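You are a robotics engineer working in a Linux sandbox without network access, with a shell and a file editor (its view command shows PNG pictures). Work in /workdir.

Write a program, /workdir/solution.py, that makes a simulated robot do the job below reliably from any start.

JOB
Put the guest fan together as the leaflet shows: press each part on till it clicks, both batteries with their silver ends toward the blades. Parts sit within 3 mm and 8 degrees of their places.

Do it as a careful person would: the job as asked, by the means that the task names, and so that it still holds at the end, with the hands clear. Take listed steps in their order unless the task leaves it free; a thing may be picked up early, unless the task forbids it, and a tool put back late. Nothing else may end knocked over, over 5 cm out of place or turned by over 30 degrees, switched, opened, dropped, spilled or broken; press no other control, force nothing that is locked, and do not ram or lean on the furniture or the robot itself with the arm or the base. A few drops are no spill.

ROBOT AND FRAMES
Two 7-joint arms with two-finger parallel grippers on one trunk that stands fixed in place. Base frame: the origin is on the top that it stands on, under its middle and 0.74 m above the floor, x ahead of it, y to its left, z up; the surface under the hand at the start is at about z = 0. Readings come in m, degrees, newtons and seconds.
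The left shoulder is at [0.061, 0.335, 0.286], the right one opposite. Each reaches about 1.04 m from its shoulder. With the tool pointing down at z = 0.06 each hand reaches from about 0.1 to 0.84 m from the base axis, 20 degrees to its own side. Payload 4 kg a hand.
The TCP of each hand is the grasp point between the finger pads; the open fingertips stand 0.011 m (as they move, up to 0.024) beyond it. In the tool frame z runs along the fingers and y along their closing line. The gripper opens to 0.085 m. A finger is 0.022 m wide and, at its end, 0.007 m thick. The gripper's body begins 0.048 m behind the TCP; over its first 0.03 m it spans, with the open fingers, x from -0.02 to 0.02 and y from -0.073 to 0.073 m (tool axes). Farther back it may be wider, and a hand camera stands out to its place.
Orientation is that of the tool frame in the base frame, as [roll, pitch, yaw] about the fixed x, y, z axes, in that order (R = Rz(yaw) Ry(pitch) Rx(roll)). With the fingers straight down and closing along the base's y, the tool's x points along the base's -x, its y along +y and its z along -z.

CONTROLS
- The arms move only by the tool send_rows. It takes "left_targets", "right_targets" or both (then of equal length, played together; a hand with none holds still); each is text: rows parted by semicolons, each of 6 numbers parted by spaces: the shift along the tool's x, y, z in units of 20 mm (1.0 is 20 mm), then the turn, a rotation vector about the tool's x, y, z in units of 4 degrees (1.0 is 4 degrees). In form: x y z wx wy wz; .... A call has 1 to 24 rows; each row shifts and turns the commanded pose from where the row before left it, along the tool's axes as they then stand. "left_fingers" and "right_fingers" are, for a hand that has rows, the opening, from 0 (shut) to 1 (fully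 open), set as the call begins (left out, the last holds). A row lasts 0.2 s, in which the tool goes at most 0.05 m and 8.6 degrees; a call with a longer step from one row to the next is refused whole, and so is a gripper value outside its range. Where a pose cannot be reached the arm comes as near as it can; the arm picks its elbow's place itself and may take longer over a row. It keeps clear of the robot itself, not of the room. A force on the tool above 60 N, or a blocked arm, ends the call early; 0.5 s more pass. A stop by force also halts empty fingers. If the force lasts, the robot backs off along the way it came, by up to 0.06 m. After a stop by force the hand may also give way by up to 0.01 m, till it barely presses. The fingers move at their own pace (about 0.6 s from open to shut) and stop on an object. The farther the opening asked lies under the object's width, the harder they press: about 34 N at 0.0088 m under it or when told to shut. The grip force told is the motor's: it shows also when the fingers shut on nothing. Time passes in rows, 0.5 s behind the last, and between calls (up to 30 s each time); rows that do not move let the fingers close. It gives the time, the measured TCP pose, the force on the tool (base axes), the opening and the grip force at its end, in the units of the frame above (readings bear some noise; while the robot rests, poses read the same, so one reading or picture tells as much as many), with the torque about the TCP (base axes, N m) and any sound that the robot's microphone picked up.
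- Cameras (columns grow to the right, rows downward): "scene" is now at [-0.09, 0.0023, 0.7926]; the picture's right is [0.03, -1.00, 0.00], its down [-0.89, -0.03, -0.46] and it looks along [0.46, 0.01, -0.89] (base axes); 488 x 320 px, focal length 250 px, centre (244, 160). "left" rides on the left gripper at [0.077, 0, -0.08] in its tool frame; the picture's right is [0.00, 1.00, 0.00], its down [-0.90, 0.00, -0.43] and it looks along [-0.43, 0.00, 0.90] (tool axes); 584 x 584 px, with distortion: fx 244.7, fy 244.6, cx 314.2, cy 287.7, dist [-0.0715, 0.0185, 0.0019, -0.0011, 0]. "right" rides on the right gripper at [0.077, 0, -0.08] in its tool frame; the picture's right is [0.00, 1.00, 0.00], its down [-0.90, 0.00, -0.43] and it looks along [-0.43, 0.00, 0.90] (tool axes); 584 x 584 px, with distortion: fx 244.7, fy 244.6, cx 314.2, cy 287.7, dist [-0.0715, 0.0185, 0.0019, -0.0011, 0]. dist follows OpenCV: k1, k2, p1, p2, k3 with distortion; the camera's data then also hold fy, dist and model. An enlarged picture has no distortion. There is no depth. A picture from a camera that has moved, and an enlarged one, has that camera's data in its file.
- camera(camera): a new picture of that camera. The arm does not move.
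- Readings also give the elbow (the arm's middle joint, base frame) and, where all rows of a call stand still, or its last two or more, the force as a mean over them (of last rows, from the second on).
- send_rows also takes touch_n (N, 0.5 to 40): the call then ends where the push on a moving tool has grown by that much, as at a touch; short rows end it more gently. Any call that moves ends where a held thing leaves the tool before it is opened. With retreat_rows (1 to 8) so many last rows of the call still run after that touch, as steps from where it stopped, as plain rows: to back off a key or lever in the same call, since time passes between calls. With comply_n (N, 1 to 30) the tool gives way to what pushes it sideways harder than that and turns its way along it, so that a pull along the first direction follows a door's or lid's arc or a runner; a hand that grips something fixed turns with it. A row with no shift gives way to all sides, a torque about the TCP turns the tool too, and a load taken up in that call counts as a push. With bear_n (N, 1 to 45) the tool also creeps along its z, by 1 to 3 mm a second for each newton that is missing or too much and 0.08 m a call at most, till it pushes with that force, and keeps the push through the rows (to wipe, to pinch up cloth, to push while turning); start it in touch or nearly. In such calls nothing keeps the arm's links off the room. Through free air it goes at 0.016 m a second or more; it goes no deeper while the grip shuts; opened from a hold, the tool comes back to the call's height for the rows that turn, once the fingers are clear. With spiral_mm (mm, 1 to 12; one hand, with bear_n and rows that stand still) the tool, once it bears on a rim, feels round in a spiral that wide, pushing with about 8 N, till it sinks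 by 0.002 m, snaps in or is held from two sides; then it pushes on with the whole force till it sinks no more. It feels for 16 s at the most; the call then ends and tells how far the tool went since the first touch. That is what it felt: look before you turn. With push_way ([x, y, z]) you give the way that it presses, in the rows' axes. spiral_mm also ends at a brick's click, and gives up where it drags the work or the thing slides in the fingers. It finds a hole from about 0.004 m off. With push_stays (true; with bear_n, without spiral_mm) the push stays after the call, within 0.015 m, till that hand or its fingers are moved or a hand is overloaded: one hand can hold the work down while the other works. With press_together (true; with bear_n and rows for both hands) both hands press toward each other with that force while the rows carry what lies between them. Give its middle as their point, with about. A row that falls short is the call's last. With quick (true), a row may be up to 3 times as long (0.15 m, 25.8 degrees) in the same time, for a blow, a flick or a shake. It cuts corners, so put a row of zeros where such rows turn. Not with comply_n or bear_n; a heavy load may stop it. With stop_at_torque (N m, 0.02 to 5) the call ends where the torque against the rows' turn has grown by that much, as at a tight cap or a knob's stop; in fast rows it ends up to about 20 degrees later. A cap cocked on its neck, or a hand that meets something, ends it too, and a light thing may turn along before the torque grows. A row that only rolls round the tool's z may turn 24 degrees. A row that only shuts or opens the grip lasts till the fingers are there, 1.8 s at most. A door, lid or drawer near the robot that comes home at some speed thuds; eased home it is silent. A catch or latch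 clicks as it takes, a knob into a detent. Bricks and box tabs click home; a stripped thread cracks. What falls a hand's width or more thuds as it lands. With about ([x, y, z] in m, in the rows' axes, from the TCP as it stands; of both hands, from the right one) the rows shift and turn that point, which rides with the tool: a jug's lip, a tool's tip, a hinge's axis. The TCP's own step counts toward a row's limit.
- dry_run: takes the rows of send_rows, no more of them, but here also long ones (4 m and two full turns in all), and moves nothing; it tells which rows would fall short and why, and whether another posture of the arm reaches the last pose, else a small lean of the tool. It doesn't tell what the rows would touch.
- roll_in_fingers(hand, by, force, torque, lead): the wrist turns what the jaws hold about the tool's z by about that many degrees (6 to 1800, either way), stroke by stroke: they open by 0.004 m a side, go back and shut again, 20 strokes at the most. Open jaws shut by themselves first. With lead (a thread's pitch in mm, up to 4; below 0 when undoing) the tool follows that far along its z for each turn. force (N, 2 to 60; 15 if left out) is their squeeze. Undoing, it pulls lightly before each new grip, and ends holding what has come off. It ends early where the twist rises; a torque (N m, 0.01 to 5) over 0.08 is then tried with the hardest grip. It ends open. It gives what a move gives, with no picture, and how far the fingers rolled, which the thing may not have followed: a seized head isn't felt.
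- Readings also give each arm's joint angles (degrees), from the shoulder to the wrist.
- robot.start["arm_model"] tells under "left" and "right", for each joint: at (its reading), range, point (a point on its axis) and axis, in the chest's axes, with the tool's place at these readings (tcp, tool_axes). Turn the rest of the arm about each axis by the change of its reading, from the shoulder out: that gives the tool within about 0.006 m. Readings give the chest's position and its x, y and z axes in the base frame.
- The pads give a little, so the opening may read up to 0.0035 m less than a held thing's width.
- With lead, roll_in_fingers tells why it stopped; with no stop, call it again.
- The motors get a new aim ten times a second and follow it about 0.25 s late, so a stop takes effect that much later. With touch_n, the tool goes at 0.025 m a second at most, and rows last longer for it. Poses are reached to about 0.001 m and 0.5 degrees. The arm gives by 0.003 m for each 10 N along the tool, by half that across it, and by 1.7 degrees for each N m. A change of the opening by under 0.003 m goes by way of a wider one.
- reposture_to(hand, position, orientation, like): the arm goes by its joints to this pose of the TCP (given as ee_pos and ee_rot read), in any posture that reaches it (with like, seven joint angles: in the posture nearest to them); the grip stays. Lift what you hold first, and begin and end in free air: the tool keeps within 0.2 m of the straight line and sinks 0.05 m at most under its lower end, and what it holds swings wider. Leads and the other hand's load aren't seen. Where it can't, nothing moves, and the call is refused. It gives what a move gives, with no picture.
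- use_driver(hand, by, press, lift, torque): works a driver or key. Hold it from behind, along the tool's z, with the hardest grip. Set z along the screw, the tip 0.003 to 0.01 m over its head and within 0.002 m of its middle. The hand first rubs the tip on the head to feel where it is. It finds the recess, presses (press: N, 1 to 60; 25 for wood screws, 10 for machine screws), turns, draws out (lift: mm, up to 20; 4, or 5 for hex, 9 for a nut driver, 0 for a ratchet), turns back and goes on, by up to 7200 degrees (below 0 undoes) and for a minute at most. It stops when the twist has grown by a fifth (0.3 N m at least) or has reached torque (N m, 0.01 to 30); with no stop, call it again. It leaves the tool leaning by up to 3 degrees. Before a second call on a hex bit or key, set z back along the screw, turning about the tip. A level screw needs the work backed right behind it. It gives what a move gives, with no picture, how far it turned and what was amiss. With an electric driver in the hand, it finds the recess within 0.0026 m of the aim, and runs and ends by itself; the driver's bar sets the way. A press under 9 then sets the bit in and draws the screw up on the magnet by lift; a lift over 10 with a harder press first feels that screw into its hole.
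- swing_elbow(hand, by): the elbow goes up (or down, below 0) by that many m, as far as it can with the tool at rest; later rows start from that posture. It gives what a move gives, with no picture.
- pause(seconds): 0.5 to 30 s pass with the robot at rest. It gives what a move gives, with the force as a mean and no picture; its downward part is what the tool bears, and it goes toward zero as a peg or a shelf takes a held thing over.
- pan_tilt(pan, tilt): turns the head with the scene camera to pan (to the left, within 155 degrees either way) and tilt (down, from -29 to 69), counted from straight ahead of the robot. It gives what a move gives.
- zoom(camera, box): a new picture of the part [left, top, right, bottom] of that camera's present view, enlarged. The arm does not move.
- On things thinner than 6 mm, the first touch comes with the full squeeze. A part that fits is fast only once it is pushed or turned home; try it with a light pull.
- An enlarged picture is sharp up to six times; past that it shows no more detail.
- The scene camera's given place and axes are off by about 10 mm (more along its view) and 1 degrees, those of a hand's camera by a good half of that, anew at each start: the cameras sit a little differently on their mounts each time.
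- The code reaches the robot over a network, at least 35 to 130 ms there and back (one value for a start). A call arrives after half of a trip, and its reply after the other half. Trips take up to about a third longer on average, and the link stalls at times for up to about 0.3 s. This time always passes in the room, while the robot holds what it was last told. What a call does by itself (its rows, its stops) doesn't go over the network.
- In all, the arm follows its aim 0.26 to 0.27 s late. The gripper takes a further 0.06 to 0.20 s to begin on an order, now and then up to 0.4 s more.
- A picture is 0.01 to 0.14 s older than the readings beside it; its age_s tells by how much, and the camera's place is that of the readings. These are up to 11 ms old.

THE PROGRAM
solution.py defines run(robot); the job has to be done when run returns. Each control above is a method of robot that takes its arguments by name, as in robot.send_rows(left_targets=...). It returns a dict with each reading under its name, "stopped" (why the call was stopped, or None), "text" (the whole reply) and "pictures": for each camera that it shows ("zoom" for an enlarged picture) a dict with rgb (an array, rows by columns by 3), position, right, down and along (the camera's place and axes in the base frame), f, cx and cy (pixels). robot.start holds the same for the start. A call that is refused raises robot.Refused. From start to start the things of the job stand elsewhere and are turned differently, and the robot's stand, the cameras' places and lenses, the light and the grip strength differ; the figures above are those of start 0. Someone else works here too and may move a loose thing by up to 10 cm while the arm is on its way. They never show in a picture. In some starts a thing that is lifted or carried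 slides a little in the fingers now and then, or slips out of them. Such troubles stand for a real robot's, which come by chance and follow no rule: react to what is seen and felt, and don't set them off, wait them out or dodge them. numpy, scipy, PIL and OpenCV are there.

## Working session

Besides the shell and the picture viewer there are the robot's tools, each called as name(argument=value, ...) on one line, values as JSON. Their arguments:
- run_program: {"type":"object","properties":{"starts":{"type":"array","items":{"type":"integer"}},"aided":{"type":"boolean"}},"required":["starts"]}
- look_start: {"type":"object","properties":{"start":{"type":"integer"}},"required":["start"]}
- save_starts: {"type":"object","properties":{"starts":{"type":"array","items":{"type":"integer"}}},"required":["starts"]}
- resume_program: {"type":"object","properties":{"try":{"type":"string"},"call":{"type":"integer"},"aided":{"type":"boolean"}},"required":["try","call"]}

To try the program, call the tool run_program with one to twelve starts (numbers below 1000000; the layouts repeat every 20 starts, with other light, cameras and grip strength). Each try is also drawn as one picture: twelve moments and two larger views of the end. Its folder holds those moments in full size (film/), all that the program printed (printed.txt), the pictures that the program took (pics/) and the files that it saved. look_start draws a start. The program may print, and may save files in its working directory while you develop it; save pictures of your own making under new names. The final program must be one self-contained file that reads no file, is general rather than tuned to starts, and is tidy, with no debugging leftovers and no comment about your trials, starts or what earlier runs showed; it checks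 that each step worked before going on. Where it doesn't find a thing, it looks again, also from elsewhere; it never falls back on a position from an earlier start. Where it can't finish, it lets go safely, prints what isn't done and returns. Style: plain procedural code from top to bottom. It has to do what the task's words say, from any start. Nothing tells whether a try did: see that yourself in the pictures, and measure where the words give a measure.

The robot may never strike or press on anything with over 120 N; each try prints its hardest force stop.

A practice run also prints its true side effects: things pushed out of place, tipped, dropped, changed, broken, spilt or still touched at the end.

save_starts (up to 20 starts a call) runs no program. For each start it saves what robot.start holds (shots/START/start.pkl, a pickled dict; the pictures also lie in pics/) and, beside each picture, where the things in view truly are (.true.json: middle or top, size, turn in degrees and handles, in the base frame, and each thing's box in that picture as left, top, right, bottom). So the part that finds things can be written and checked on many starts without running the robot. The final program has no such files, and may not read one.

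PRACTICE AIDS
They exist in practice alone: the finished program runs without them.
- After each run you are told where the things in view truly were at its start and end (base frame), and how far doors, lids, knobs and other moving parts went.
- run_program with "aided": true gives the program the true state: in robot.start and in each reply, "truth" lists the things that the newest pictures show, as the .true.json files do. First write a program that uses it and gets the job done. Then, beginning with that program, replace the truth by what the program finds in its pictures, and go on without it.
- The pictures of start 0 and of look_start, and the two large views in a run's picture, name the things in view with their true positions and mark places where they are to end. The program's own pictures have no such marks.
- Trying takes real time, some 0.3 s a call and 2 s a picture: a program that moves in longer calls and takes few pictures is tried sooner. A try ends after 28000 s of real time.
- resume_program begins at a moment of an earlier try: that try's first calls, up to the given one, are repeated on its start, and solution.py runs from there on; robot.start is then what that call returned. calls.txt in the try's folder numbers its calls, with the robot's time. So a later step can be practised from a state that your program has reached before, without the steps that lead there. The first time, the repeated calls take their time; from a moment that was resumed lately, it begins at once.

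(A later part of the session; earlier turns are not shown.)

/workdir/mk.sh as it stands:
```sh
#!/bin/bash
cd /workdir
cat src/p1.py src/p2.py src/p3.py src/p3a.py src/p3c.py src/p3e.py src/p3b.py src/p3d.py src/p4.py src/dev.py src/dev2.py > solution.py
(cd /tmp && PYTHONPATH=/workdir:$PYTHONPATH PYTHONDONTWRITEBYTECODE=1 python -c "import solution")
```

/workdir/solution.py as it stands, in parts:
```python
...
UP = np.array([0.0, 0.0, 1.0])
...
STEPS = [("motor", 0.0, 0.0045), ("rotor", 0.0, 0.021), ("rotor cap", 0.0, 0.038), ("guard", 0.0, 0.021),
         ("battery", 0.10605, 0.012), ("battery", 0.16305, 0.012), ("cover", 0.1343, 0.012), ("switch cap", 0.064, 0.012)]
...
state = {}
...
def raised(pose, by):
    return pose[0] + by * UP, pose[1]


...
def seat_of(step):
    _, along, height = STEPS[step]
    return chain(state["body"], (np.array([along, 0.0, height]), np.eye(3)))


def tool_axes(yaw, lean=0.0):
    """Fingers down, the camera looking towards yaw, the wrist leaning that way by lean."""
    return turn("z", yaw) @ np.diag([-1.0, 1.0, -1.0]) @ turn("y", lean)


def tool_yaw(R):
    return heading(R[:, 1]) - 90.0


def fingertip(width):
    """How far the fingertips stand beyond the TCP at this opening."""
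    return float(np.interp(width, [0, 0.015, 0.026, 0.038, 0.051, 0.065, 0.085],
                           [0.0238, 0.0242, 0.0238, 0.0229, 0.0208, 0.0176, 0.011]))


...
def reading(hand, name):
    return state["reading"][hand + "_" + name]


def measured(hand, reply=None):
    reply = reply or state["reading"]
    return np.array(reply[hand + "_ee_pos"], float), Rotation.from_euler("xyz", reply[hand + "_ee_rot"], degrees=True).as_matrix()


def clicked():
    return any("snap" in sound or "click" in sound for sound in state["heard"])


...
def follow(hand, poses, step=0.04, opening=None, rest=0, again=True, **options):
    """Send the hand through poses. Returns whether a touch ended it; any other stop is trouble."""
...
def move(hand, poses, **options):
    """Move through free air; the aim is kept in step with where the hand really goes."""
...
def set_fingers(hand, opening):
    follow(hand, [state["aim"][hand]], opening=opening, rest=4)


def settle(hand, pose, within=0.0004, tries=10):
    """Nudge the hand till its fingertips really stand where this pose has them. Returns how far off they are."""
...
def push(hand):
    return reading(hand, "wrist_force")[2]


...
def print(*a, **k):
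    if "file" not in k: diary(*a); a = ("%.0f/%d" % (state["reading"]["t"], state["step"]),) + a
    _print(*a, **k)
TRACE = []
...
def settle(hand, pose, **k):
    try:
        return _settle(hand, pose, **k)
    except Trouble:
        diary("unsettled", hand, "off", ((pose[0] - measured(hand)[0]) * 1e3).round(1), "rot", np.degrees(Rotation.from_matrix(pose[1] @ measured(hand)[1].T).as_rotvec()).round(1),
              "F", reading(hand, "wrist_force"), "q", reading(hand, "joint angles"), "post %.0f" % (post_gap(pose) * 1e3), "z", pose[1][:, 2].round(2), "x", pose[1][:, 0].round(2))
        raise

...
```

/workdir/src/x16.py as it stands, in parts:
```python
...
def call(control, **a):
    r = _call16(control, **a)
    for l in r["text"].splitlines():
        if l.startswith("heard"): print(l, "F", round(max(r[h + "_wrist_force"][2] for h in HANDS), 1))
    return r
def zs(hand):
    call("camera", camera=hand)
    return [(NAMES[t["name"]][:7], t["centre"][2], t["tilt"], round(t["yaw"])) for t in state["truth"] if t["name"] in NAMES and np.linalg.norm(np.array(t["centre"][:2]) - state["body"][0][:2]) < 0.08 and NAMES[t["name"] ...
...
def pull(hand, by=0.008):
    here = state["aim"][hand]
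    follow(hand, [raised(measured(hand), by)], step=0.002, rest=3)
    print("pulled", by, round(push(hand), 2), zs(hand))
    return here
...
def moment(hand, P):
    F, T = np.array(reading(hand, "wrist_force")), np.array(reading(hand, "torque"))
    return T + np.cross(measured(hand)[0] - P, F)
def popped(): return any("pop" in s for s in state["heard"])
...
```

run_program(starts=[151,154], aided=true)

```text
start 151: the program ran to its end; ended at 266 s after 196 calls; force stops 0; side effects: none; picture: runs/050_start151/film.png
truly, at the start (base frame, m): fan body middle [0.329, 0.083, 0.013], turned 179.0 degrees; fan motor middle [0.526, 0.184, 0.015], turned -133.0 degrees; five-blade rotor middle [0.303, 0.432, 0.016], turned -90.0 degrees; rotor cap middle [0.197, 0.354, 0.006], turned 26.0 degrees; fan guard middle [0.449, 0.439, 0.021], turned 56.0 degrees; blue battery middle [0.502, -0.031, 0.007], turned 11.0 degrees; blue battery middle [0.285, -0.263, 0.012], turned -58.0 degrees; battery cover middle [0.283, -0.143, 0.014], turned 115.0 degrees; switch cap middle [0.19, -0.081, 0.006], turned -43.0 degrees; fan head tray middle [0.371, 0.395, 0.006], turned -90.0 degrees; fan handle tray middle [0.347, -0.188, 0.006], turned -87.0 degrees; guest fan leaflet middle [0.662, 0.171, 0.133], turned -91.0 degrees
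truly, at the end (base frame, m): fan body middle [0.33, 0.082, 0.013], turned 180.0 degrees; fan motor middle [0.402, 0.082, 0.019], turned -178.0 degrees; five-blade rotor middle [0.303, 0.432, 0.016], turned -90.0 degrees; rotor cap middle [0.197, 0.354, 0.006], turned 26.0 degrees; fan guard middle [0.449, 0.439, 0.021], turned 56.0 degrees; blue battery middle [0.502, -0.031, 0.007], turned 11.0 degrees; blue battery middle [0.285, -0.263, 0.012], turned -58.0 degrees; battery cover middle [0.283, -0.143, 0.014], turned 115.0 degrees; switch cap middle [0.19, -0.081, 0.006], turned -43.0 degrees
126/0 heard: snap F 3.2
129/0 pressed 0.5:1,-0,3 -0.6:1,1,3* -0.7:0,1,5* -0.7:0,0,4* -0.7:2,3,9* [('body', 0.013, 0, 179), ('motor', 0.019, 0, -179)]
133/0 shove -0.7:9 -0.7:11 -0.7:12 -0.7:13 -0.7:14 [('body', 0.013, 0, 179), ('motor', 0.019, 0, -179)]
173/0 lever -3.1,-4.9,16:65 -2.7,-2.5,15:19 -3.1,-2.4,16:52 -4.4,-2.4,13:86 -3.6,-1.9,14:57 -3.4,-1.9,14:90 -3.0,-0.6,13:106 -2.5,-0.4,14:38 -3.6,-1.0,14:116 -3.7,-0.2,13:76 -4.5,-0.8,14:136 -2.9,-0.8,14:68 -3.9,-1.0,13:105 -3.9,-0.9,14:114 -3.4,-1.2,14:106 -4.5,-0.4,14:120 -4.8,-0.5,14:93 -4.6,-1.3,13:149 -4.5,-1.2,14:77 -3.5,-1.1,14:113 -4.6,0.0,14:159 -4.9,-0.8,15:129 -2.6,-1.0,13:105 -2.9,0.5,14:174 -3.5,-0.4,14:141
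175/0 tilt 0 [-4.4, 0.5, 13.2] [ -78. -172.  -38.]
177/0 tilt 1 [-3.7, -1.6, 14.2] [ 139. -187.  -38.]
178/0 tilt 2 [-2.4, 1.5, 12.2] [  43. -101.   32.]
180/0 tilt 3 [-1.7, -0.1, 13.5] [ 102. -136.  -47.]
181/0 tilt 4 [-2.6, -1.2, 13.8] [  80. -142.  -21.]
183/0 tilt 5 [-2.1, -0.3, 13.1] [ -75. -154.  -58.]
185/0 tilt 6 [-3.2, 0.1, 13.6] [  64. -170.  -23.]
186/0 tilt 7 [-3.4, -0.1, 12.3] [ -42. -162.  -24.]
188/0 tilt 8 [-3.6, -0.3, 12.6] [  37. -157.  -14.]
190/0 tilt 9 [-1.3, 0.3, 13.6] [  67. -136.   45.]
191/0 tilt 10 [-3.7, -0.9, 12.8] [  76. -186.  -29.]
193/0 tilt 11 [-3.0, 0.4, 13.5] [  55. -173.  -41.]
202/0 shove -1.2:4 -1.2:6 -1.1:7 -1.1:10 -1.1:12 -1.1:14 -1.1:15 [('body', 0.013, 0, 179), ('motor', 0.019, 0, -178)]
204/0 lifted 0.005 [('body', 0.016, 0, 179), ('motor', 0.022, 0, -178)]
216/0 shove 1.6:-1 0.1:-1 -0.1:-1 -1.1:0 -1.1:3 -1.1:4 -1.1:6 -1.1:9 -1.1:9 -1.1:11 -1.0:14 -1.1:15 [('body', 0.013, 0, 180), ('motor', 0.019, 0, -178)]
219/0 lifted 0.016 [('body', 0.026, 0, 180), ('motor', 0.032, 0, -178)]
233/0 shove 1.1:-1 0.9:-1 -0.7:-1 -1.1:1 -1.1:3 -1.0:4 -1.1:6 -1.1:7 -1.1:10 -1.1:12 -1.1:14 -1.1:14 -1.1:18 [('body', 0.013, 0, 180), ('motor', 0.019, 0, -178)]
238/0 lifted 0.04 [('body', 0.05, 0, 180), ('motor', 0.056, 0, -178)]
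252/0 shove 1.1:-2 1.0:-1 -0.7:-0 -1.2:1 -1.3:4 -1.2:4 -1.2:6 -1.2:8 -1.2:10 -1.2:13 -1.2:14 [('body', 0.013, 0, 180), ('motor', 0.019, 0, -178)]
266/10 The fan is put together.

start 154: the program ran to its end; ended at 255 s after 186 calls; force stops 0; side effects: none; picture: runs/050_start154/film.png
truly, at the start (base frame, m): fan body middle [0.385, -0.005, 0.013], turned -52.0 degrees; fan motor middle [0.365, 0.355, 0.02], turned -70.0 degrees; five-blade rotor middle [0.278, 0.309, 0.016], turned -83.0 degrees; rotor cap middle [0.221, 0.012, 0.006], turned 65.0 degrees; fan guard middle [0.401, 0.245, 0.021], turned 95.0 degrees; blue battery middle [0.228, -0.299, 0.012], turned 17.0 degrees; blue battery middle [0.201, -0.049, 0.007], turned -136.0 degrees; battery cover middle [0.368, -0.415, 0.014], turned 124.0 degrees; switch cap middle [0.393, -0.301, 0.011], turned -35.0 degrees; fan head tray middle [0.35, 0.28, 0.006], turned -83.0 degrees; guest fan leaflet middle [0.652, -0.02, 0.133], turned -94.0 degrees; fan handle tray middle [0.331, -0.342, 0.006], turned -111.0 degrees
truly, at the end (base frame, m): fan body middle [0.384, -0.01, 0.013], turned -52.0 degrees; fan motor middle [0.339, 0.047, 0.019], turned -121.0 degrees; five-blade rotor middle [0.278, 0.309, 0.016], turned -83.0 degrees; rotor cap middle [0.221, 0.012, 0.006], turned 65.0 degrees; fan guard middle [0.401, 0.245, 0.021], turned 95.0 degrees; blue battery middle [0.228, -0.299, 0.012], turned 17.0 degrees; blue battery middle [0.201, -0.049, 0.007], turned -136.0 degrees; battery cover middle [0.368, -0.415, 0.014], turned 124.0 degrees; switch cap middle [0.393, -0.301, 0.011], turned -35.0 degrees
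133/0 heard: snap F 3.6
135/0 pressed 0.4:0,0,1 0.3:0,0,4 -0.7:0,-0,4* -0.7:-0,1,4* -0.7:-2,-0,10* [('body', 0.013, 0, -52), ('motor', 0.019, 0, -121)]
137/0 shove -0.7:10 -0.7:9 -0.7:15 [('body', 0.013, 0, -52), ('motor', 0.019, 0, -121)]
177/0 lever -1.9,2.3,15:66 -2.7,2.5,14:57 -2.2,1.2,15:28 -4.4,2.2,15:98 -3.0,2.0,16:57 -3.2,1.7,13:87 -4.6,1.0,13:63 -3.9,0.6,14:70 -3.6,2.0,12:110 -4.2,2.0,14:140 -3.3,1.2,14:123 -3.8,0.5,13:63 -3.1,0.8,14:122 -4.2,0.1,14:111 -4.5,-0.6,13:100 -5.3,-0.1,15:99 -5.3,0.3,15:135 -3.7,-0.2,16:66 -4.6,-1.0,16:60 -3.8,0.2,15:113 -2.9,-0.3,16:97 -3.7,-0.4,14:95 -4.2,1.5,14:136 -4.3,0.4,15:120 -3.4,-0.4,13:110
179/0 tilt 0 [-3.9, 0.1, 12.8] [ -12. -231.  -48.]
180/0 tilt 1 [-3.6, 0.5, 13.0] [ -45. -253.  -14.]
182/0 tilt 2 [-3.6, -0.3, 12.8] [ -43. -257.   18.]
183/0 tilt 3 [-2.6, 1.2, 11.6] [ -57. -241.   34.]
185/0 tilt 4 [-2.7, 0.7, 12.2] [ -90. -353.   40.]
187/0 tilt 5 [-3.1, 1.0, 11.7] [ -88. -513.   43.]
188/0 tilt 6 [-2.2, -0.5, 11.5] [ -32. -627.   10.]
190/0 tilt 7 [-2.7, 0.9, 11.5] [ -80. -699.   22.]
191/0 heard: pop F 13.6
191/0 tilt 8 [-0.3, 0.6, 13.6] [   3. -312.    6.]
194/0 heard: snap F 7.2
199/0 shove -2.1:7 -2.1:7 -2.1:9 -2.2:14 -2.2:14 -2.2:19 [('body', 0.013, 0, -52), ('motor', 0.019, 0, -121)]
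201/0 lifted 0.005 [('body', 0.014, 0, -52), ('motor', 0.02, 0, -121)]
210/0 shove -0.5:-2 -0.9:-1 -2.0:-1 -2.2:2 -2.2:3 -2.2:5 -2.2:10 -2.2:10 -2.2:14 [('body', 0.013, 0, -52), ('motor', 0.019, 0, -121)]
213/0 lifted 0.016 [('body', 0.026, 0, -52), ('motor', 0.032, 0, -121)]
223/0 shove 0.4:-1 -0.3:-2 -1.2:-2 -1.6:-0 -2.1:2 -2.1:4 -2.1:7 -2.1:7 -2.1:12 -2.1:14 [('body', 0.013, 0, -52), ('motor', 0.019, 0, -121)]
228/0 lifted 0.04 [('body', 0.05, 0, -52), ('motor', 0.056, 0, -121)]
242/0 shove 0.9:-0 -0.2:-1 -0.4:-0 -1.9:-0 -2.1:2 -2.1:3 -2.1:5 -2.1:8 -2.1:10 -2.1:14 -2.1:18 [('body', 0.013, 0, -52), ('motor', 0.019, 0, -121)]
255/10 The fan is put together.
```

```bash
cd /workdir; grep -h -B4 -A1 "^[0-9]* [2-7] heard.*pop" runs/029_start103/diary.txt runs/038_start126/diary.txt | cut -c1-200
cat >> src/x16.py <<'EOF'
def tips_press(hand, force, above_seat, kind):
    held, grip = state["held"], state["held"]["grip"]
    seat = seat_of(state["step"])
    follow(hand, [raised(state["aim"][hand], -above_seat() + 0.002)], step=0.001, touch_n=1.5)
    hold = state["aim"][hand]
    set_fingers(hand, grip["width"] + 0.008)
    state["held"] = None
    move(hand, [raised(hold, 0.02)], step=0.008)
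    opening = 0.008 if kind == "rotor" else 0.0
    R = tool_axes(tool_yaw(hold[1]))
    top = seat[0] + {"rotor": 0.0169, "rotor cap": 0.0111}[kind] * UP
    tool = (top + fingertip(opening) * UP, R)
    move(hand, [raised(tool, 0.012)], step=0.005, opening=opening, rest=4)
    settle(hand, raised(tool, 0.012))
    r = _press16(hand, force, lambda: measured(hand)[0][2] - tool[0][2])
    print("pressed", kind, " ".join(TRACE), zs(hand))
    state["held"] = held
    return r, tool
def wrench(hand):
    return "%.1f,%.1f,%.0f:%.0f,%.0f" % (*reading(hand, "wrist_force"), *(moment(hand, seat_of(0)[0])[:2] * 1e3))
_press16 = press
EOF
cat > /tmp/xa.py <<'EOF'
LAST = 1
def press(hand, force, above_seat):
    kind = STEPS[state["step"]][0]
    if kind == "motor": return _press16(hand, force, above_seat)
    r, tool = tips_press(hand, force, above_seat, kind)
    held, state["held"] = state["held"], None
    out = []
    while push(hand) < 22 and not popped():
        follow(hand, [raised(state["aim"][hand], -0.001)], rest=5)
        out.append(wrench(hand))
    print("down", " ".join(out)); out = []
    for k in range(14):
        if popped(): break
        follow(hand, [(state["aim"][hand][0] + [0.0005, 0, 0], state["aim"][hand][1])], rest=5)
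        out.append(wrench(hand))
    print("side", " ".join(out), zs(hand))
    move(hand, [raised(tool, 0.012)], step=0.005)
    state["held"] = held
    return r
EOF
./mk.sh; cat src/x16.py /tmp/xa.py >> solution.py; python -c "import ast;ast.parse(open('solution.py').read())"
```

```text
187 2 fit rotor cap [0.75 0.81] [275.5 -31.    0. ] yaw0.5 tilt0.0 T[-0.5 -0.  -0. ] yaw94 tilt0
197 2 held rotor cap 0.81 [-1.3 -0.4  0.   0.3] T[-1.5 -0.3 -0. ] yaw95 tilt0 w21.0
201 2 fit body [0.6] [434.  -62.7   0. ] yaw-115.2 tilt0.0 T[ 0.2 -1.4 -0. ] yaw0 tilt0
205 2 held rotor cap 0.75 [-1.3 -0.4 -0.1 -0.1] T[-1.8 -0.8 -0.3] yaw94 tilt0 w21.0
218 2 heard: pop, snap 1
218 2 pressed True right 4.9:-0,-0,2 4.7:-1,-1,3 4.5:1,0,6 4.5:1,0,7 4.4:1,0,8 4.2:0,0,9 3.4:-1,-1,10 0.4:0,-0,7 0.3:1,-2,8 -0.5:1,-1,8*
--
187 2 fit body [0.78] [376.5 -97.1   0. ] yaw89.2 tilt0.0 T[-0.4  0.8 -0. ] yaw-0 tilt0
187 2 held rotor cap 0.87 [0.1 0.7 0.1 0.6] T[-0.4  0.9  0.4] yaw174 tilt1 w20.5
187 2 skim 50 [-1. -1. 64.]
191 2 held rotor cap 0.85 [0.1 0.6 0.  0.7] T[-0.3  0.9  0.3] yaw174 tilt1 w20.5
202 2 heard: snap, pop 1
202 2 pressed True right 1.4:-0,0,4 1.4:-1,1,8 1.3:-1,2,9 0.1:-1,2,8*
```

run_program(starts=[151,154,155,158], aided=true)

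```text
start 151: the program ran to its end; ended at 205 s after 145 calls; force stops 0; side effects: none; picture: runs/051_start151/film.png
truly, at the start (base frame, m): fan body middle [0.329, 0.083, 0.013], turned 179.0 degrees; fan motor middle [0.526, 0.184, 0.015], turned -133.0 degrees; five-blade rotor middle [0.303, 0.432, 0.016], turned -90.0 degrees; rotor cap middle [0.197, 0.354, 0.006], turned 26.0 degrees; fan guard middle [0.449, 0.439, 0.021], turned 56.0 degrees; blue battery middle [0.502, -0.031, 0.007], turned 11.0 degrees; blue battery middle [0.285, -0.263, 0.012], turned -58.0 degrees; battery cover middle [0.283, -0.143, 0.014], turned 115.0 degrees; switch cap middle [0.19, -0.081, 0.006], turned -43.0 degrees; fan head tray middle [0.371, 0.395, 0.006], turned -90.0 degrees; fan handle tray middle [0.347, -0.188, 0.006], turned -87.0 degrees; guest fan leaflet middle [0.662, 0.171, 0.133], turned -91.0 degrees
truly, at the end (base frame, m): fan body middle [0.327, 0.083, 0.013], turned 179.0 degrees; fan motor middle [0.399, 0.082, 0.019], turned -178.0 degrees; five-blade rotor middle [0.399, 0.079, 0.032], turned -99.0 degrees; rotor cap middle [0.197, 0.354, 0.006], turned 26.0 degrees; fan guard middle [0.449, 0.439, 0.021], turned 56.0 degrees; blue battery middle [0.502, -0.031, 0.007], turned 11.0 degrees; blue battery middle [0.285, -0.263, 0.012], turned -58.0 degrees; battery cover middle [0.283, -0.143, 0.014], turned 115.0 degrees; switch cap middle [0.19, -0.081, 0.006], turned -43.0 degrees
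126/0 heard: snap F 3.0
185/1 heard: snap F 2.4
187/1 pressed rotor 0.5:0,-1,2* 0.4:1,-1,5* 0.3:1,-0,7* [('body', 0.013, 0, 179), ('motor', 0.019, 0, -178), ('rotor', 0.032, 0, -99)]
192/1 heard: pop F 11.6
192/1 down -2.1,2.1,10:-118,-59 -1.6,1.8,11:-62,-32 -0.2,0.5,12:-4,32
192/1 side  [('body', 0.013, 0, 179), ('motor', 0.019, 1, -178), ('rotor', 0.032, 1, -99)]
205/10 The fan is put together.

start 154: the program ran to its end; ended at 278 s after 203 calls; force stops 0; side effects: none; picture: runs/051_start154/film.png
truly, at the start (base frame, m): fan body middle [0.385, -0.005, 0.013], turned -52.0 degrees; fan motor middle [0.365, 0.355, 0.02], turned -70.0 degrees; five-blade rotor middle [0.278, 0.309, 0.016], turned -83.0 degrees; rotor cap middle [0.221, 0.012, 0.006], turned 65.0 degrees; fan guard middle [0.401, 0.245, 0.021], turned 95.0 degrees; blue battery middle [0.228, -0.299, 0.012], turned 17.0 degrees; blue battery middle [0.201, -0.049, 0.007], turned -136.0 degrees; battery cover middle [0.368, -0.415, 0.014], turned 124.0 degrees; switch cap middle [0.393, -0.301, 0.011], turned -35.0 degrees; fan head tray middle [0.35, 0.28, 0.006], turned -83.0 degrees; guest fan leaflet middle [0.652, -0.02, 0.133], turned -94.0 degrees; fan handle tray middle [0.331, -0.342, 0.006], turned -111.0 degrees
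truly, at the end (base frame, m): fan body middle [0.326, -0.079, 0.013], turned -77.0 degrees; fan motor middle [0.31, -0.008, 0.019], turned -131.0 degrees; five-blade rotor middle [0.313, -0.008, 0.032], turned -11.0 degrees; rotor cap middle [0.221, 0.012, 0.006], turned 65.0 degrees; fan guard middle [0.401, 0.245, 0.021], turned 95.0 degrees; blue battery middle [0.228, -0.299, 0.012], turned 17.0 degrees; blue battery middle [0.201, -0.049, 0.007], turned -136.0 degrees; battery cover middle [0.368, -0.415, 0.014], turned 124.0 degrees
52/0 Trying again: the left hand does not see the marks on the fan
189/0 heard: snap F 3.0
254/1 heard: snap F 4.0
256/1 pressed rotor 0.4:1,-1,4* 0.3:2,-1,7* [('body', 0.013, 0, -77), ('motor', 0.019, 0, -131), ('rotor', 0.032, 0, -11)]
264/1 heard: pop F 15.6
264/1 down -1.6,-1.5,10:29,-64 -1.2,-0.6,9:-13,-21 -1.5,-2.6,11:153,-68 -2.3,-2.5,14:78,-125 -1.2,-1.3,16:16,-57
264/1 side  [('body', 0.013, 0, -77), ('motor', 0.019, 0, -131), ('rotor', 0.032, 0, -11)]
278/10 The fan is put together.

start 155: the program ran to its end; ended at 207 s after 144 calls; force stops 0; side effects: none; picture: runs/051_start155/film.png
truly, at the start (base frame, m): fan body middle [0.251, 0.058, 0.013], turned -80.0 degrees; fan motor middle [0.282, 0.266, 0.02], turned 172.0 degrees; five-blade rotor middle [0.249, 0.373, 0.016], turned -89.0 degrees; rotor cap middle [0.276, 0.309, 0.011], turned 86.0 degrees; fan guard middle [0.392, 0.293, 0.021], turned 26.0 degrees; blue battery middle [0.25, -0.238, 0.012], turned -8.0 degrees; blue battery middle [0.137, -0.191, 0.007], turned 77.0 degrees; battery cover middle [0.395, -0.237, 0.014], turned 136.0 degrees; switch cap middle [0.167, -0.32, 0.006], turned -83.0 degrees; fan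 head tray middle [0.318, 0.337, 0.006], turned -89.0 degrees; guest fan leaflet middle [0.615, 0.046, 0.133], turned -91.0 degrees; fan handle tray middle [0.321, -0.225, 0.006], turned -90.0 degrees
truly, at the end (base frame, m): fan body middle [0.251, 0.056, 0.013], turned -80.0 degrees; fan motor middle [0.239, 0.128, 0.019], turned -89.0 degrees; five-blade rotor middle [0.241, 0.125, 0.032], turned -58.0 degrees; rotor cap middle [0.276, 0.309, 0.011], turned 86.0 degrees; fan guard middle [0.392, 0.293, 0.021], turned 26.0 degrees; blue battery middle [0.25, -0.238, 0.012], turned -8.0 degrees; blue battery middle [0.137, -0.191, 0.007], turned 77.0 degrees; battery cover middle [0.395, -0.237, 0.014], turned 136.0 degrees; switch cap middle [0.167, -0.32, 0.006], turned -83.0 degrees
135/0 heard: snap F 3.0
184/1 heard: snap F 2.7
187/1 pressed rotor 0.6:1,-0,3* 0.6:0,1,2* 0.5:2,-1,5* 0.4:2,1,8* [('body', 0.013, 0, -80), ('motor', 0.019, 0, -89), ('rotor', 0.032, 0, -58)]
193/1 heard: pop F 13.9
193/1 down -1.1,-1.8,9:49,-31 -1.1,-1.9,11:16,-53 -1.5,-2.9,14:86,-11
193/1 side  [('body', 0.013, 0, -80), ('motor', 0.019, 1, -89), ('rotor', 0.032, 1, -58)]
207/10 The fan is put together.

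start 158: the program ran to its end; ended at 247 s after 177 calls; force stops 0; side effects: none; picture: runs/051_start158/film.png
truly, at the start (base frame, m): fan body middle [0.356, 0.031, 0.013], turned -89.0 degrees; fan motor middle [0.459, 0.227, 0.02], turned 80.0 degrees; five-blade rotor middle [0.217, 0.09, 0.011], turned 82.0 degrees; rotor cap middle [0.22, 0.178, 0.006], turned 20.0 degrees; fan guard middle [0.439, 0.347, 0.021], turned 9.0 degrees; blue battery middle [0.252, -0.036, 0.007], turned -30.0 degrees; blue battery middle [0.433, -0.208, 0.012], turned -99.0 degrees; battery cover middle [0.394, -0.335, 0.014], turned -58.0 degrees; switch cap middle [0.275, -0.396, 0.011], turned 91.0 degrees; fan head tray middle [0.376, 0.298, 0.006], turned -91.0 degrees; fan handle tray middle [0.332, -0.288, 0.006], turned -84.0 degrees; guest fan leaflet middle [0.659, 0.016, 0.133], turned -91.0 degrees
truly, at the end (base frame, m): fan body middle [0.355, 0.03, 0.013], turned -88.0 degrees; fan motor middle [0.353, 0.102, 0.019], turned -16.0 degrees; five-blade rotor middle [0.352, 0.105, 0.032], turned 104.0 degrees; rotor cap middle [0.22, 0.178, 0.006], turned 20.0 degrees; fan guard middle [0.439, 0.347, 0.021], turned 9.0 degrees; blue battery middle [0.252, -0.036, 0.007], turned -30.0 degrees; blue battery middle [0.433, -0.208, 0.012], turned -99.0 degrees; battery cover middle [0.394, -0.335, 0.014], turned -58.0 degrees; switch cap middle [0.275, -0.396, 0.011], turned 91.0 degrees
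93/0 Trying again: the motor is no longer where it was
174/0 heard: snap F 2.0
224/1 heard: snap F 4.6
226/1 pressed rotor 0.3:-1,-1,5* 0.2:-1,-1,8* [('body', 0.013, 0, -88), ('motor', 0.019, 0, -16), ('rotor', 0.032, 0, 104)]
233/1 heard: pop F 15.0
233/1 down -1.1,2.0,8:-3,-24 -1.9,1.2,10:-17,-70 -1.7,1.5,13:-54,-18 -1.3,0.9,15:-16,-25
233/1 side  [('body', 0.013, 0, -88), ('motor', 0.019, 1, -16), ('rotor', 0.032, 1, 104)]
247/10 The fan is put together.
```

```bash
cd /workdir; cat > /tmp/xa.py <<'EOF'
LAST = 2
def press(hand, force, above_seat):
    kind = STEPS[state["step"]][0]
    if kind == "motor": return _press16(hand, force, above_seat)
    if kind == "rotor":
        r, tool = tips_press(hand, force, above_seat, kind)
        held, state["held"] = state["held"], None
        move(hand, [raised(tool, 0.012)], step=0.005)
        state["held"] = held
        return r
    follow(hand, [raised(state["aim"][hand], -above_seat() - 0.001)], step=0.001, touch_n=2.5)
    out = []
    while push(hand) < 22 and not popped() and len(out) < 40:
        follow(hand, [raised(state["aim"][hand], -0.0004)], step=0.00011, rest=5)
        out.append("%.1f|%s%s" % (above_seat() * 1e3, wrench(hand), "*" * clicked()))
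    print("down", " ".join(out), state["held"]["grip"]["name"])
    here = pull(hand, 0.007)
    follow(hand, [raised(here, 0.004)], step=0.001, touch_n=2)
    return True
def wrench(hand):
    return "%.0f,%.0f,%.1f:%.0f" % (*reading(hand, "wrist_force"), np.linalg.norm(moment(hand, seat_of(0)[0])[:2] * 1e3))
EOF
./mk.sh; cat src/x16.py /tmp/xa.py >> solution.py; python -c "import ast;ast.parse(open('solution.py').read())"
```

```text
(no output)
```

run_program(starts=[151,154,155,158,160], aided=true)

```text
start 151: the program ran to its end; ended at 337 s after 212 calls; force stops 0; side effects: none; picture: runs/052_start151/film.png
truly, at the start (base frame, m): fan body middle [0.329, 0.083, 0.013], turned 179.0 degrees; fan motor middle [0.526, 0.184, 0.015], turned -133.0 degrees; five-blade rotor middle [0.303, 0.432, 0.016], turned -90.0 degrees; rotor cap middle [0.197, 0.354, 0.006], turned 26.0 degrees; fan guard middle [0.449, 0.439, 0.021], turned 56.0 degrees; blue battery middle [0.502, -0.031, 0.007], turned 11.0 degrees; blue battery middle [0.285, -0.263, 0.012], turned -58.0 degrees; battery cover middle [0.283, -0.143, 0.014], turned 115.0 degrees; switch cap middle [0.19, -0.081, 0.006], turned -43.0 degrees; fan head tray middle [0.371, 0.395, 0.006], turned -90.0 degrees; fan handle tray middle [0.347, -0.188, 0.006], turned -87.0 degrees; guest fan leaflet middle [0.662, 0.171, 0.133], turned -91.0 degrees
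truly, at the end (base frame, m): fan body middle [0.325, 0.083, 0.013], turned 179.0 degrees; fan motor middle [0.398, 0.082, 0.02], turned -178.0 degrees; five-blade rotor middle [0.397, 0.079, 0.033], turned -100.0 degrees; rotor cap middle [0.398, 0.082, 0.045], turned 56.0 degrees; fan guard middle [0.449, 0.439, 0.021], turned 56.0 degrees; blue battery middle [0.502, -0.031, 0.007], turned 11.0 degrees; blue battery middle [0.285, -0.263, 0.012], turned -58.0 degrees; battery cover middle [0.283, -0.143, 0.014], turned 115.0 degrees; switch cap middle [0.19, -0.081, 0.006], turned -43.0 degrees
132/0 heard: snap F 2.9
189/1 heard: snap F 3.8
191/1 pressed rotor 0.5:0,-1,4* 0.5:0,-1,5* 0.5:2,-1,7* [('body', 0.013, 0, 179), ('motor', 0.019, 0, -179), ('rotor', 0.032, 0, -100)]
278/2 heard: snap F 9.6
319/2 heard: pop F 18.9
319/2 down 0.7|0,-0,0.2:51 0.7|-0,0,3.1:55 0.6|1,0,2.8:67 0.6|0,-0,4.2:40 0.5|0,0,4.7:26 0.5|0,0,4.3:33 0.5|0,-0,5.1:10 0.5|-0,-0,5.8:43 0.3|1,-0,6.2:15 0.3|0,-0,6.0:44 0.3|-0,0,7.7:31 0.3|1,-0,7.9:14 0.2|-0,-1,10.2:52 0.2|-2,0,8.9:96 0.2|-1,-0,8.9:22 -0.6|-1,-0,9.6:28* -0.6|1,-2,9.7:129* -0.6|0,-2,11.4:103* -0.6|1,-2,11.0:64* -0.6|1,-2,11.0:52* -0.6|0,-2,13.2:62* -0.6|0,0,11.3:3* -0.6|-0,-3,14.5:111* -0.6|0,-3,14.3:102* -0.6|-1,-3,15.5:117* -0.6|0,-4,14.3:139* -0.6|1,-2,16.6:65* -0.6|1,-3,17.9:160* -0.6|0,-4,18.4:139* -0.6|1,-3,17.6:85* -0.7|1,-3,17.5:85* -0.7|-1,-1,19.7:52* -1.3|-0,-1,18.9:48* ('rotor cap', 0, -15, 0, 0.021)
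322/2 pulled 0.007 -0.2 [('body', 0.013, 0, 179), ('motor', 0.026, 0, -178), ('rotor', 0.039, 0, -100), ('rotor c', 0.051, 0, 56)]
337/10 The fan is put together.

start 154: the program ran to its end; ended at 273 s after 186 calls; force stops 0; side effects: none; picture: runs/052_start154/film.png
truly, at the start (base frame, m): fan body middle [0.385, -0.005, 0.013], turned -52.0 degrees; fan motor middle [0.365, 0.355, 0.02], turned -70.0 degrees; five-blade rotor middle [0.278, 0.309, 0.016], turned -83.0 degrees; rotor cap middle [0.221, 0.012, 0.006], turned 65.0 degrees; fan guard middle [0.401, 0.245, 0.021], turned 95.0 degrees; blue battery middle [0.228, -0.299, 0.012], turned 17.0 degrees; blue battery middle [0.201, -0.049, 0.007], turned -136.0 degrees; battery cover middle [0.368, -0.415, 0.014], turned 124.0 degrees; switch cap middle [0.393, -0.301, 0.011], turned -35.0 degrees; fan head tray middle [0.35, 0.28, 0.006], turned -83.0 degrees; guest fan leaflet middle [0.652, -0.02, 0.133], turned -94.0 degrees; fan handle tray middle [0.331, -0.342, 0.006], turned -111.0 degrees
truly, at the end (base frame, m): fan body middle [0.386, -0.004, 0.013], turned -52.0 degrees; fan motor middle [0.342, 0.053, 0.02], turned -123.0 degrees; five-blade rotor middle [0.34, 0.051, 0.033], turned -120.0 degrees; rotor cap middle [0.342, 0.053, 0.045], turned 57.0 degrees; fan guard middle [0.401, 0.245, 0.021], turned 95.0 degrees; blue battery middle [0.228, -0.299, 0.012], turned 17.0 degrees; blue battery middle [0.201, -0.049, 0.007], turned -136.0 degrees; battery cover middle [0.368, -0.415, 0.014], turned 124.0 degrees
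138/0 heard: snap F 5.2
200/1 heard: snap F 4.0
202/1 pressed rotor 0.2:0,-1,4* 0.2:-1,-1,6* 0.1:2,-2,9* [('body', 0.013, 0, -52), ('motor', 0.019, 0, -122), ('rotor', 0.032, 0, -120)]
256/2 heard: snap, pop F 7.9
256/2 down 1.1|-0,-0,3.3:24 1.3|-0,-2,3.0:87 1.2|-0,0,3.1:7 1.2|0,0,4.7:3 1.1|0,-0,4.8:33 1.0|-1,-1,5.4:71 1.0|-0,-2,6.9:49 1.0|0,-2,6.6:111 0.9|1,-0,8.2:12 0.9|-0,-2,9.4:119 -0.1|-0,-2,7.9:47* ('rotor cap', 0, 0, 0, 0.021)
258/2 pulled 0.007 -0.1 [('body', 0.013, 0, -52), ('motor', 0.026, 0, -123), ('rotor', 0.039, 0, -120), ('rotor c', 0.051, 0, 57)]
273/10 The fan is put together.

start 155: the program ran to its end; ended at 277 s after 187 calls; force stops 0; side effects: none; picture: runs/052_start155/film.png
truly, at the start (base frame, m): fan body middle [0.251, 0.058, 0.013], turned -80.0 degrees; fan motor middle [0.282, 0.266, 0.02], turned 172.0 degrees; five-blade rotor middle [0.249, 0.373, 0.016], turned -89.0 degrees; rotor cap middle [0.276, 0.309, 0.011], turned 86.0 degrees; fan guard middle [0.392, 0.293, 0.021], turned 26.0 degrees; blue battery middle [0.25, -0.238, 0.012], turned -8.0 degrees; blue battery middle [0.137, -0.191, 0.007], turned 77.0 degrees; battery cover middle [0.395, -0.237, 0.014], turned 136.0 degrees; switch cap middle [0.167, -0.32, 0.006], turned -83.0 degrees; fan head tray middle [0.318, 0.337, 0.006], turned -89.0 degrees; guest fan leaflet middle [0.615, 0.046, 0.133], turned -91.0 degrees; fan handle tray middle [0.321, -0.225, 0.006], turned -90.0 degrees
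truly, at the end (base frame, m): fan body middle [0.25, 0.059, 0.013], turned -80.0 degrees; fan motor middle [0.238, 0.13, 0.02], turned -89.0 degrees; five-blade rotor middle [0.239, 0.128, 0.033], turned -58.0 degrees; rotor cap middle [0.238, 0.13, 0.045], turned 171.0 degrees; fan guard middle [0.392, 0.293, 0.021], turned 26.0 degrees; blue battery middle [0.25, -0.238, 0.012], turned -8.0 degrees; blue battery middle [0.137, -0.191, 0.007], turned 77.0 degrees; battery cover middle [0.395, -0.237, 0.014], turned 136.0 degrees; switch cap middle [0.167, -0.32, 0.006], turned -83.0 degrees
129/0 heard: snap F 5.4
187/1 heard: snap F 3.5
189/1 pressed rotor 1.3:0,1,3 0.4:-1,-0,3* 0.4:0,0,5* 0.4:2,-1,6* [('body', 0.013, 0, -80), ('motor', 0.019, 0, -88), ('rotor', 0.032, 0, -58)]
258/2 heard: pop, snap F 8.1
258/2 down 1.4|0,0,0.9:15 1.4|1,0,2.5:62 1.4|1,-1,3.1:64 1.4|-0,-0,2.8:51 1.4|0,-0,2.9:47 1.4|0,-1,4.3:51 1.3|1,-0,5.6:55 1.3|-1,-1,6.4:62 1.3|-0,-2,6.6:55 1.2|-1,-3,8.8:72 1.2|-0,-1,8.5:74 1.2|2,-3,8.5:168 -0.2|-2,-1,8.1:122* ('rotor cap', 0, 8, 0, 0.021)
261/2 pulled 0.007 -0.2 [('body', 0.013, 0, -80), ('motor', 0.026, 1, -89), ('rotor', 0.04, 1, -58), ('rotor c', 0.051, 1, 171)]
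277/10 The fan is put together.

start 158: the program ran to its end; ended at 257 s after 176 calls; force stops 0; side effects: none; picture: runs/052_start158/film.png
truly, at the start (base frame, m): fan body middle [0.356, 0.031, 0.013], turned -89.0 degrees; fan motor middle [0.459, 0.227, 0.02], turned 80.0 degrees; five-blade rotor middle [0.217, 0.09, 0.011], turned 82.0 degrees; rotor cap middle [0.22, 0.178, 0.006], turned 20.0 degrees; fan guard middle [0.439, 0.347, 0.021], turned 9.0 degrees; blue battery middle [0.252, -0.036, 0.007], turned -30.0 degrees; blue battery middle [0.433, -0.208, 0.012], turned -99.0 degrees; battery cover middle [0.394, -0.335, 0.014], turned -58.0 degrees; switch cap middle [0.275, -0.396, 0.011], turned 91.0 degrees; fan head tray middle [0.376, 0.298, 0.006], turned -91.0 degrees; fan handle tray middle [0.332, -0.288, 0.006], turned -84.0 degrees; guest fan leaflet middle [0.659, 0.016, 0.133], turned -91.0 degrees
truly, at the end (base frame, m): fan body middle [0.356, 0.032, 0.013], turned -89.0 degrees; fan motor middle [0.355, 0.104, 0.02], turned 156.0 degrees; five-blade rotor middle [0.352, 0.105, 0.033], turned 165.0 degrees; rotor cap middle [0.355, 0.104, 0.045], turned 111.0 degrees; fan guard middle [0.439, 0.347, 0.021], turned 9.0 degrees; blue battery middle [0.252, -0.036, 0.007], turned -30.0 degrees; blue battery middle [0.433, -0.208, 0.012], turned -99.0 degrees; battery cover middle [0.394, -0.335, 0.014], turned -58.0 degrees; switch cap middle [0.275, -0.396, 0.011], turned 91.0 degrees
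123/0 heard: snap F 3.1
171/1 heard: snap F 1.8
174/1 pressed rotor 0.5:0,0,2* 0.4:1,-1,4* 0.4:2,-1,6* 0.3:2,-1,8* [('body', 0.013, 0, -89), ('motor', 0.019, 0, 156), ('rotor', 0.032, 0, 165)]
241/2 heard: pop, snap F 8.2
241/2 down 1.7|-0,-0,0.3:30 1.6|-0,0,2.8:64 1.6|-0,-1,2.7:46 1.6|-1,-0,1.8:37 1.6|-1,-1,4.3:55 1.6|1,-1,4.2:109 1.6|-1,-1,4.8:53 1.5|-2,-1,5.8:103 1.6|-1,-1,6.1:45 1.4|-0,-1,6.6:40 1.4|1,-2,8.8:80 1.4|-1,-2,7.9:80 0.1|-0,-1,8.2:34* ('rotor cap', 0, 15, -0.003, 0.021)
243/2 pulled 0.007 -0.5 [('body', 0.013, 0, -89), ('motor', 0.026, 0, 156), ('rotor', 0.039, 0, 165), ('rotor c', 0.051, 0, 111)]
257/10 The fan is put together.

start 160: the program ran to its end; ended at 255 s after 180 calls; force stops 0; side effects: none; picture: runs/052_start160/film.png
truly, at the start (base frame, m): fan body middle [0.274, 0.043, 0.013], turned -12.0 degrees; fan motor middle [0.2, 0.162, 0.015], turned -36.0 degrees; five-blade rotor middle [0.301, 0.343, 0.016], turned -105.0 degrees; rotor cap middle [0.451, 0.095, 0.006], turned 92.0 degrees; fan guard middle [0.436, 0.305, 0.021], turned -90.0 degrees; blue battery middle [0.361, -0.285, 0.012], turned -111.0 degrees; blue battery middle [0.466, -0.041, 0.007], turned -99.0 degrees; battery cover middle [0.31, -0.097, 0.009], turned -30.0 degrees; switch cap middle [0.46, -0.112, 0.006], turned 24.0 degrees; guest fan leaflet middle [0.626, -0.011, 0.133], turned -91.0 degrees; fan head tray middle [0.371, 0.295, 0.006], turned -90.0 degrees; fan handle tray middle [0.335, -0.306, 0.006], turned -92.0 degrees
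truly, at the end (base frame, m): fan body middle [0.275, 0.044, 0.013], turned -12.0 degrees; fan motor middle [0.204, 0.059, 0.02], turned -47.0 degrees; five-blade rotor middle [0.205, 0.056, 0.033], turned -80.0 degrees; rotor cap middle [0.204, 0.059, 0.045], turned 66.0 degrees; fan guard middle [0.436, 0.305, 0.021], turned -90.0 degrees; blue battery middle [0.361, -0.285, 0.012], turned -111.0 degrees; blue battery middle [0.466, -0.041, 0.007], turned -99.0 degrees; battery cover middle [0.31, -0.097, 0.009], turned -30.0 degrees; switch cap middle [0.46, -0.112, 0.006], turned 24.0 degrees
114/0 heard: snap F 3.5
161/1 heard: snap F 2.5
163/1 pressed rotor 0.4:-1,-0,2* 0.4:-0,-1,6* 0.3:-1,-1,8* [('body', 0.013, 0, -12), ('motor', 0.019, 0, -47), ('rotor', 0.032, 0, -80)]
227/2 heard: snap F 9.6
236/2 heard: pop F 13.4
236/2 down 1.8|-0,1,-0.2:29 1.8|0,1,-0.3:75 1.6|0,-0,1.7:57 1.6|0,1,2.5:26 1.6|1,-0,5.3:59 1.6|-0,-0,5.6:28 1.6|0,-2,5.6:91 1.5|-0,-2,8.3:81 1.4|-0,-1,8.8:58 1.5|-0,-1,7.5:54 1.4|1,-2,8.8:46 1.3|-0,-3,9.0:138 1.3|0,-2,8.6:120 0.3|1,-1,9.6:37* 0.3|-0,-3,10.9:69* 0.3|-2,-3,11.3:136* 0.3|1,-4,14.8:100* 0.0|-1,-2,13.4:57* ('rotor cap', 0, 0, 0, 0.021)
239/2 pulled 0.007 0.4 [('body', 0.013, 0, -12), ('motor', 0.025, 0, -48), ('rotor', 0.039, 0, -80), ('rotor c', 0.05, 0, 66)]
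255/10 The fan is put together.
```

```bash
cd /workdir; cat > /tmp/xa.py <<'EOF'
LAST = 2
def press(hand, force, above_seat):
    kind = STEPS[state["step"]][0]
    if kind == "motor": return _press16(hand, force, above_seat)
    if kind == "rotor":
        r, tool = tips_press(hand, force, above_seat, kind)
        held, state["held"] = state["held"], None
        move(hand, [raised(tool, 0.012)], step=0.005)
        state["held"] = held
        return r
    follow(hand, [raised(state["aim"][hand], -above_seat() - 0.001)], step=0.001, touch_n=2.5)
    out, first = [], state["aim"][hand][0]
    while push(hand) < 22 and not popped() and len(out) < 40:
        F = np.array(reading(hand, "wrist_force")) * [1, 1, 0]
        follow(hand, [(state["aim"][hand][0] + 0.00022 * F - 0.0005 * UP, state["aim"][hand][1])], step=0.0003, rest=7)
        out.append("%.1f|%s%s" % (above_seat() * 1e3, wrench(hand), "*" * clicked()))
    print("down", " ".join(out), hand, ((state["aim"][hand][0] - first) * 1e3).round(1), state["held"]["grip"]["name"])
    follow(hand, [raised(state["aim"][hand], 0.004)], step=0.001)
    return True
def wrench(hand):
    return "%.0f,%.0f,%.0f:%.0f" % (*reading(hand, "wrist_force"), np.linalg.norm(moment(hand, seat_of(0)[0])[:2] * 1e2))
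EOF
sed -i 's/    print("pressed", kind, " ".join(TRACE), zs(hand))\n    state\["held"\] = held//' src/x16.py
python - <<'EOF'
s=open('/workdir/src/x16.py').read()
s=s.replace('    print("pressed", kind, " ".join(TRACE), zs(hand))\n    state["held"] = held','    state["held"] = held')
s=s.replace('if l.startswith("heard"): print','if l.startswith("heard") and (state["step"] > 1 or "pop" in l): print')
open('/workdir/src/x16.py','w').write(s)
EOF
./mk.sh; cat src/x16.py /tmp/xa.py >> solution.py; python -c "import ast;ast.parse(open('solution.py').read())"
```

```text
(no output)
```

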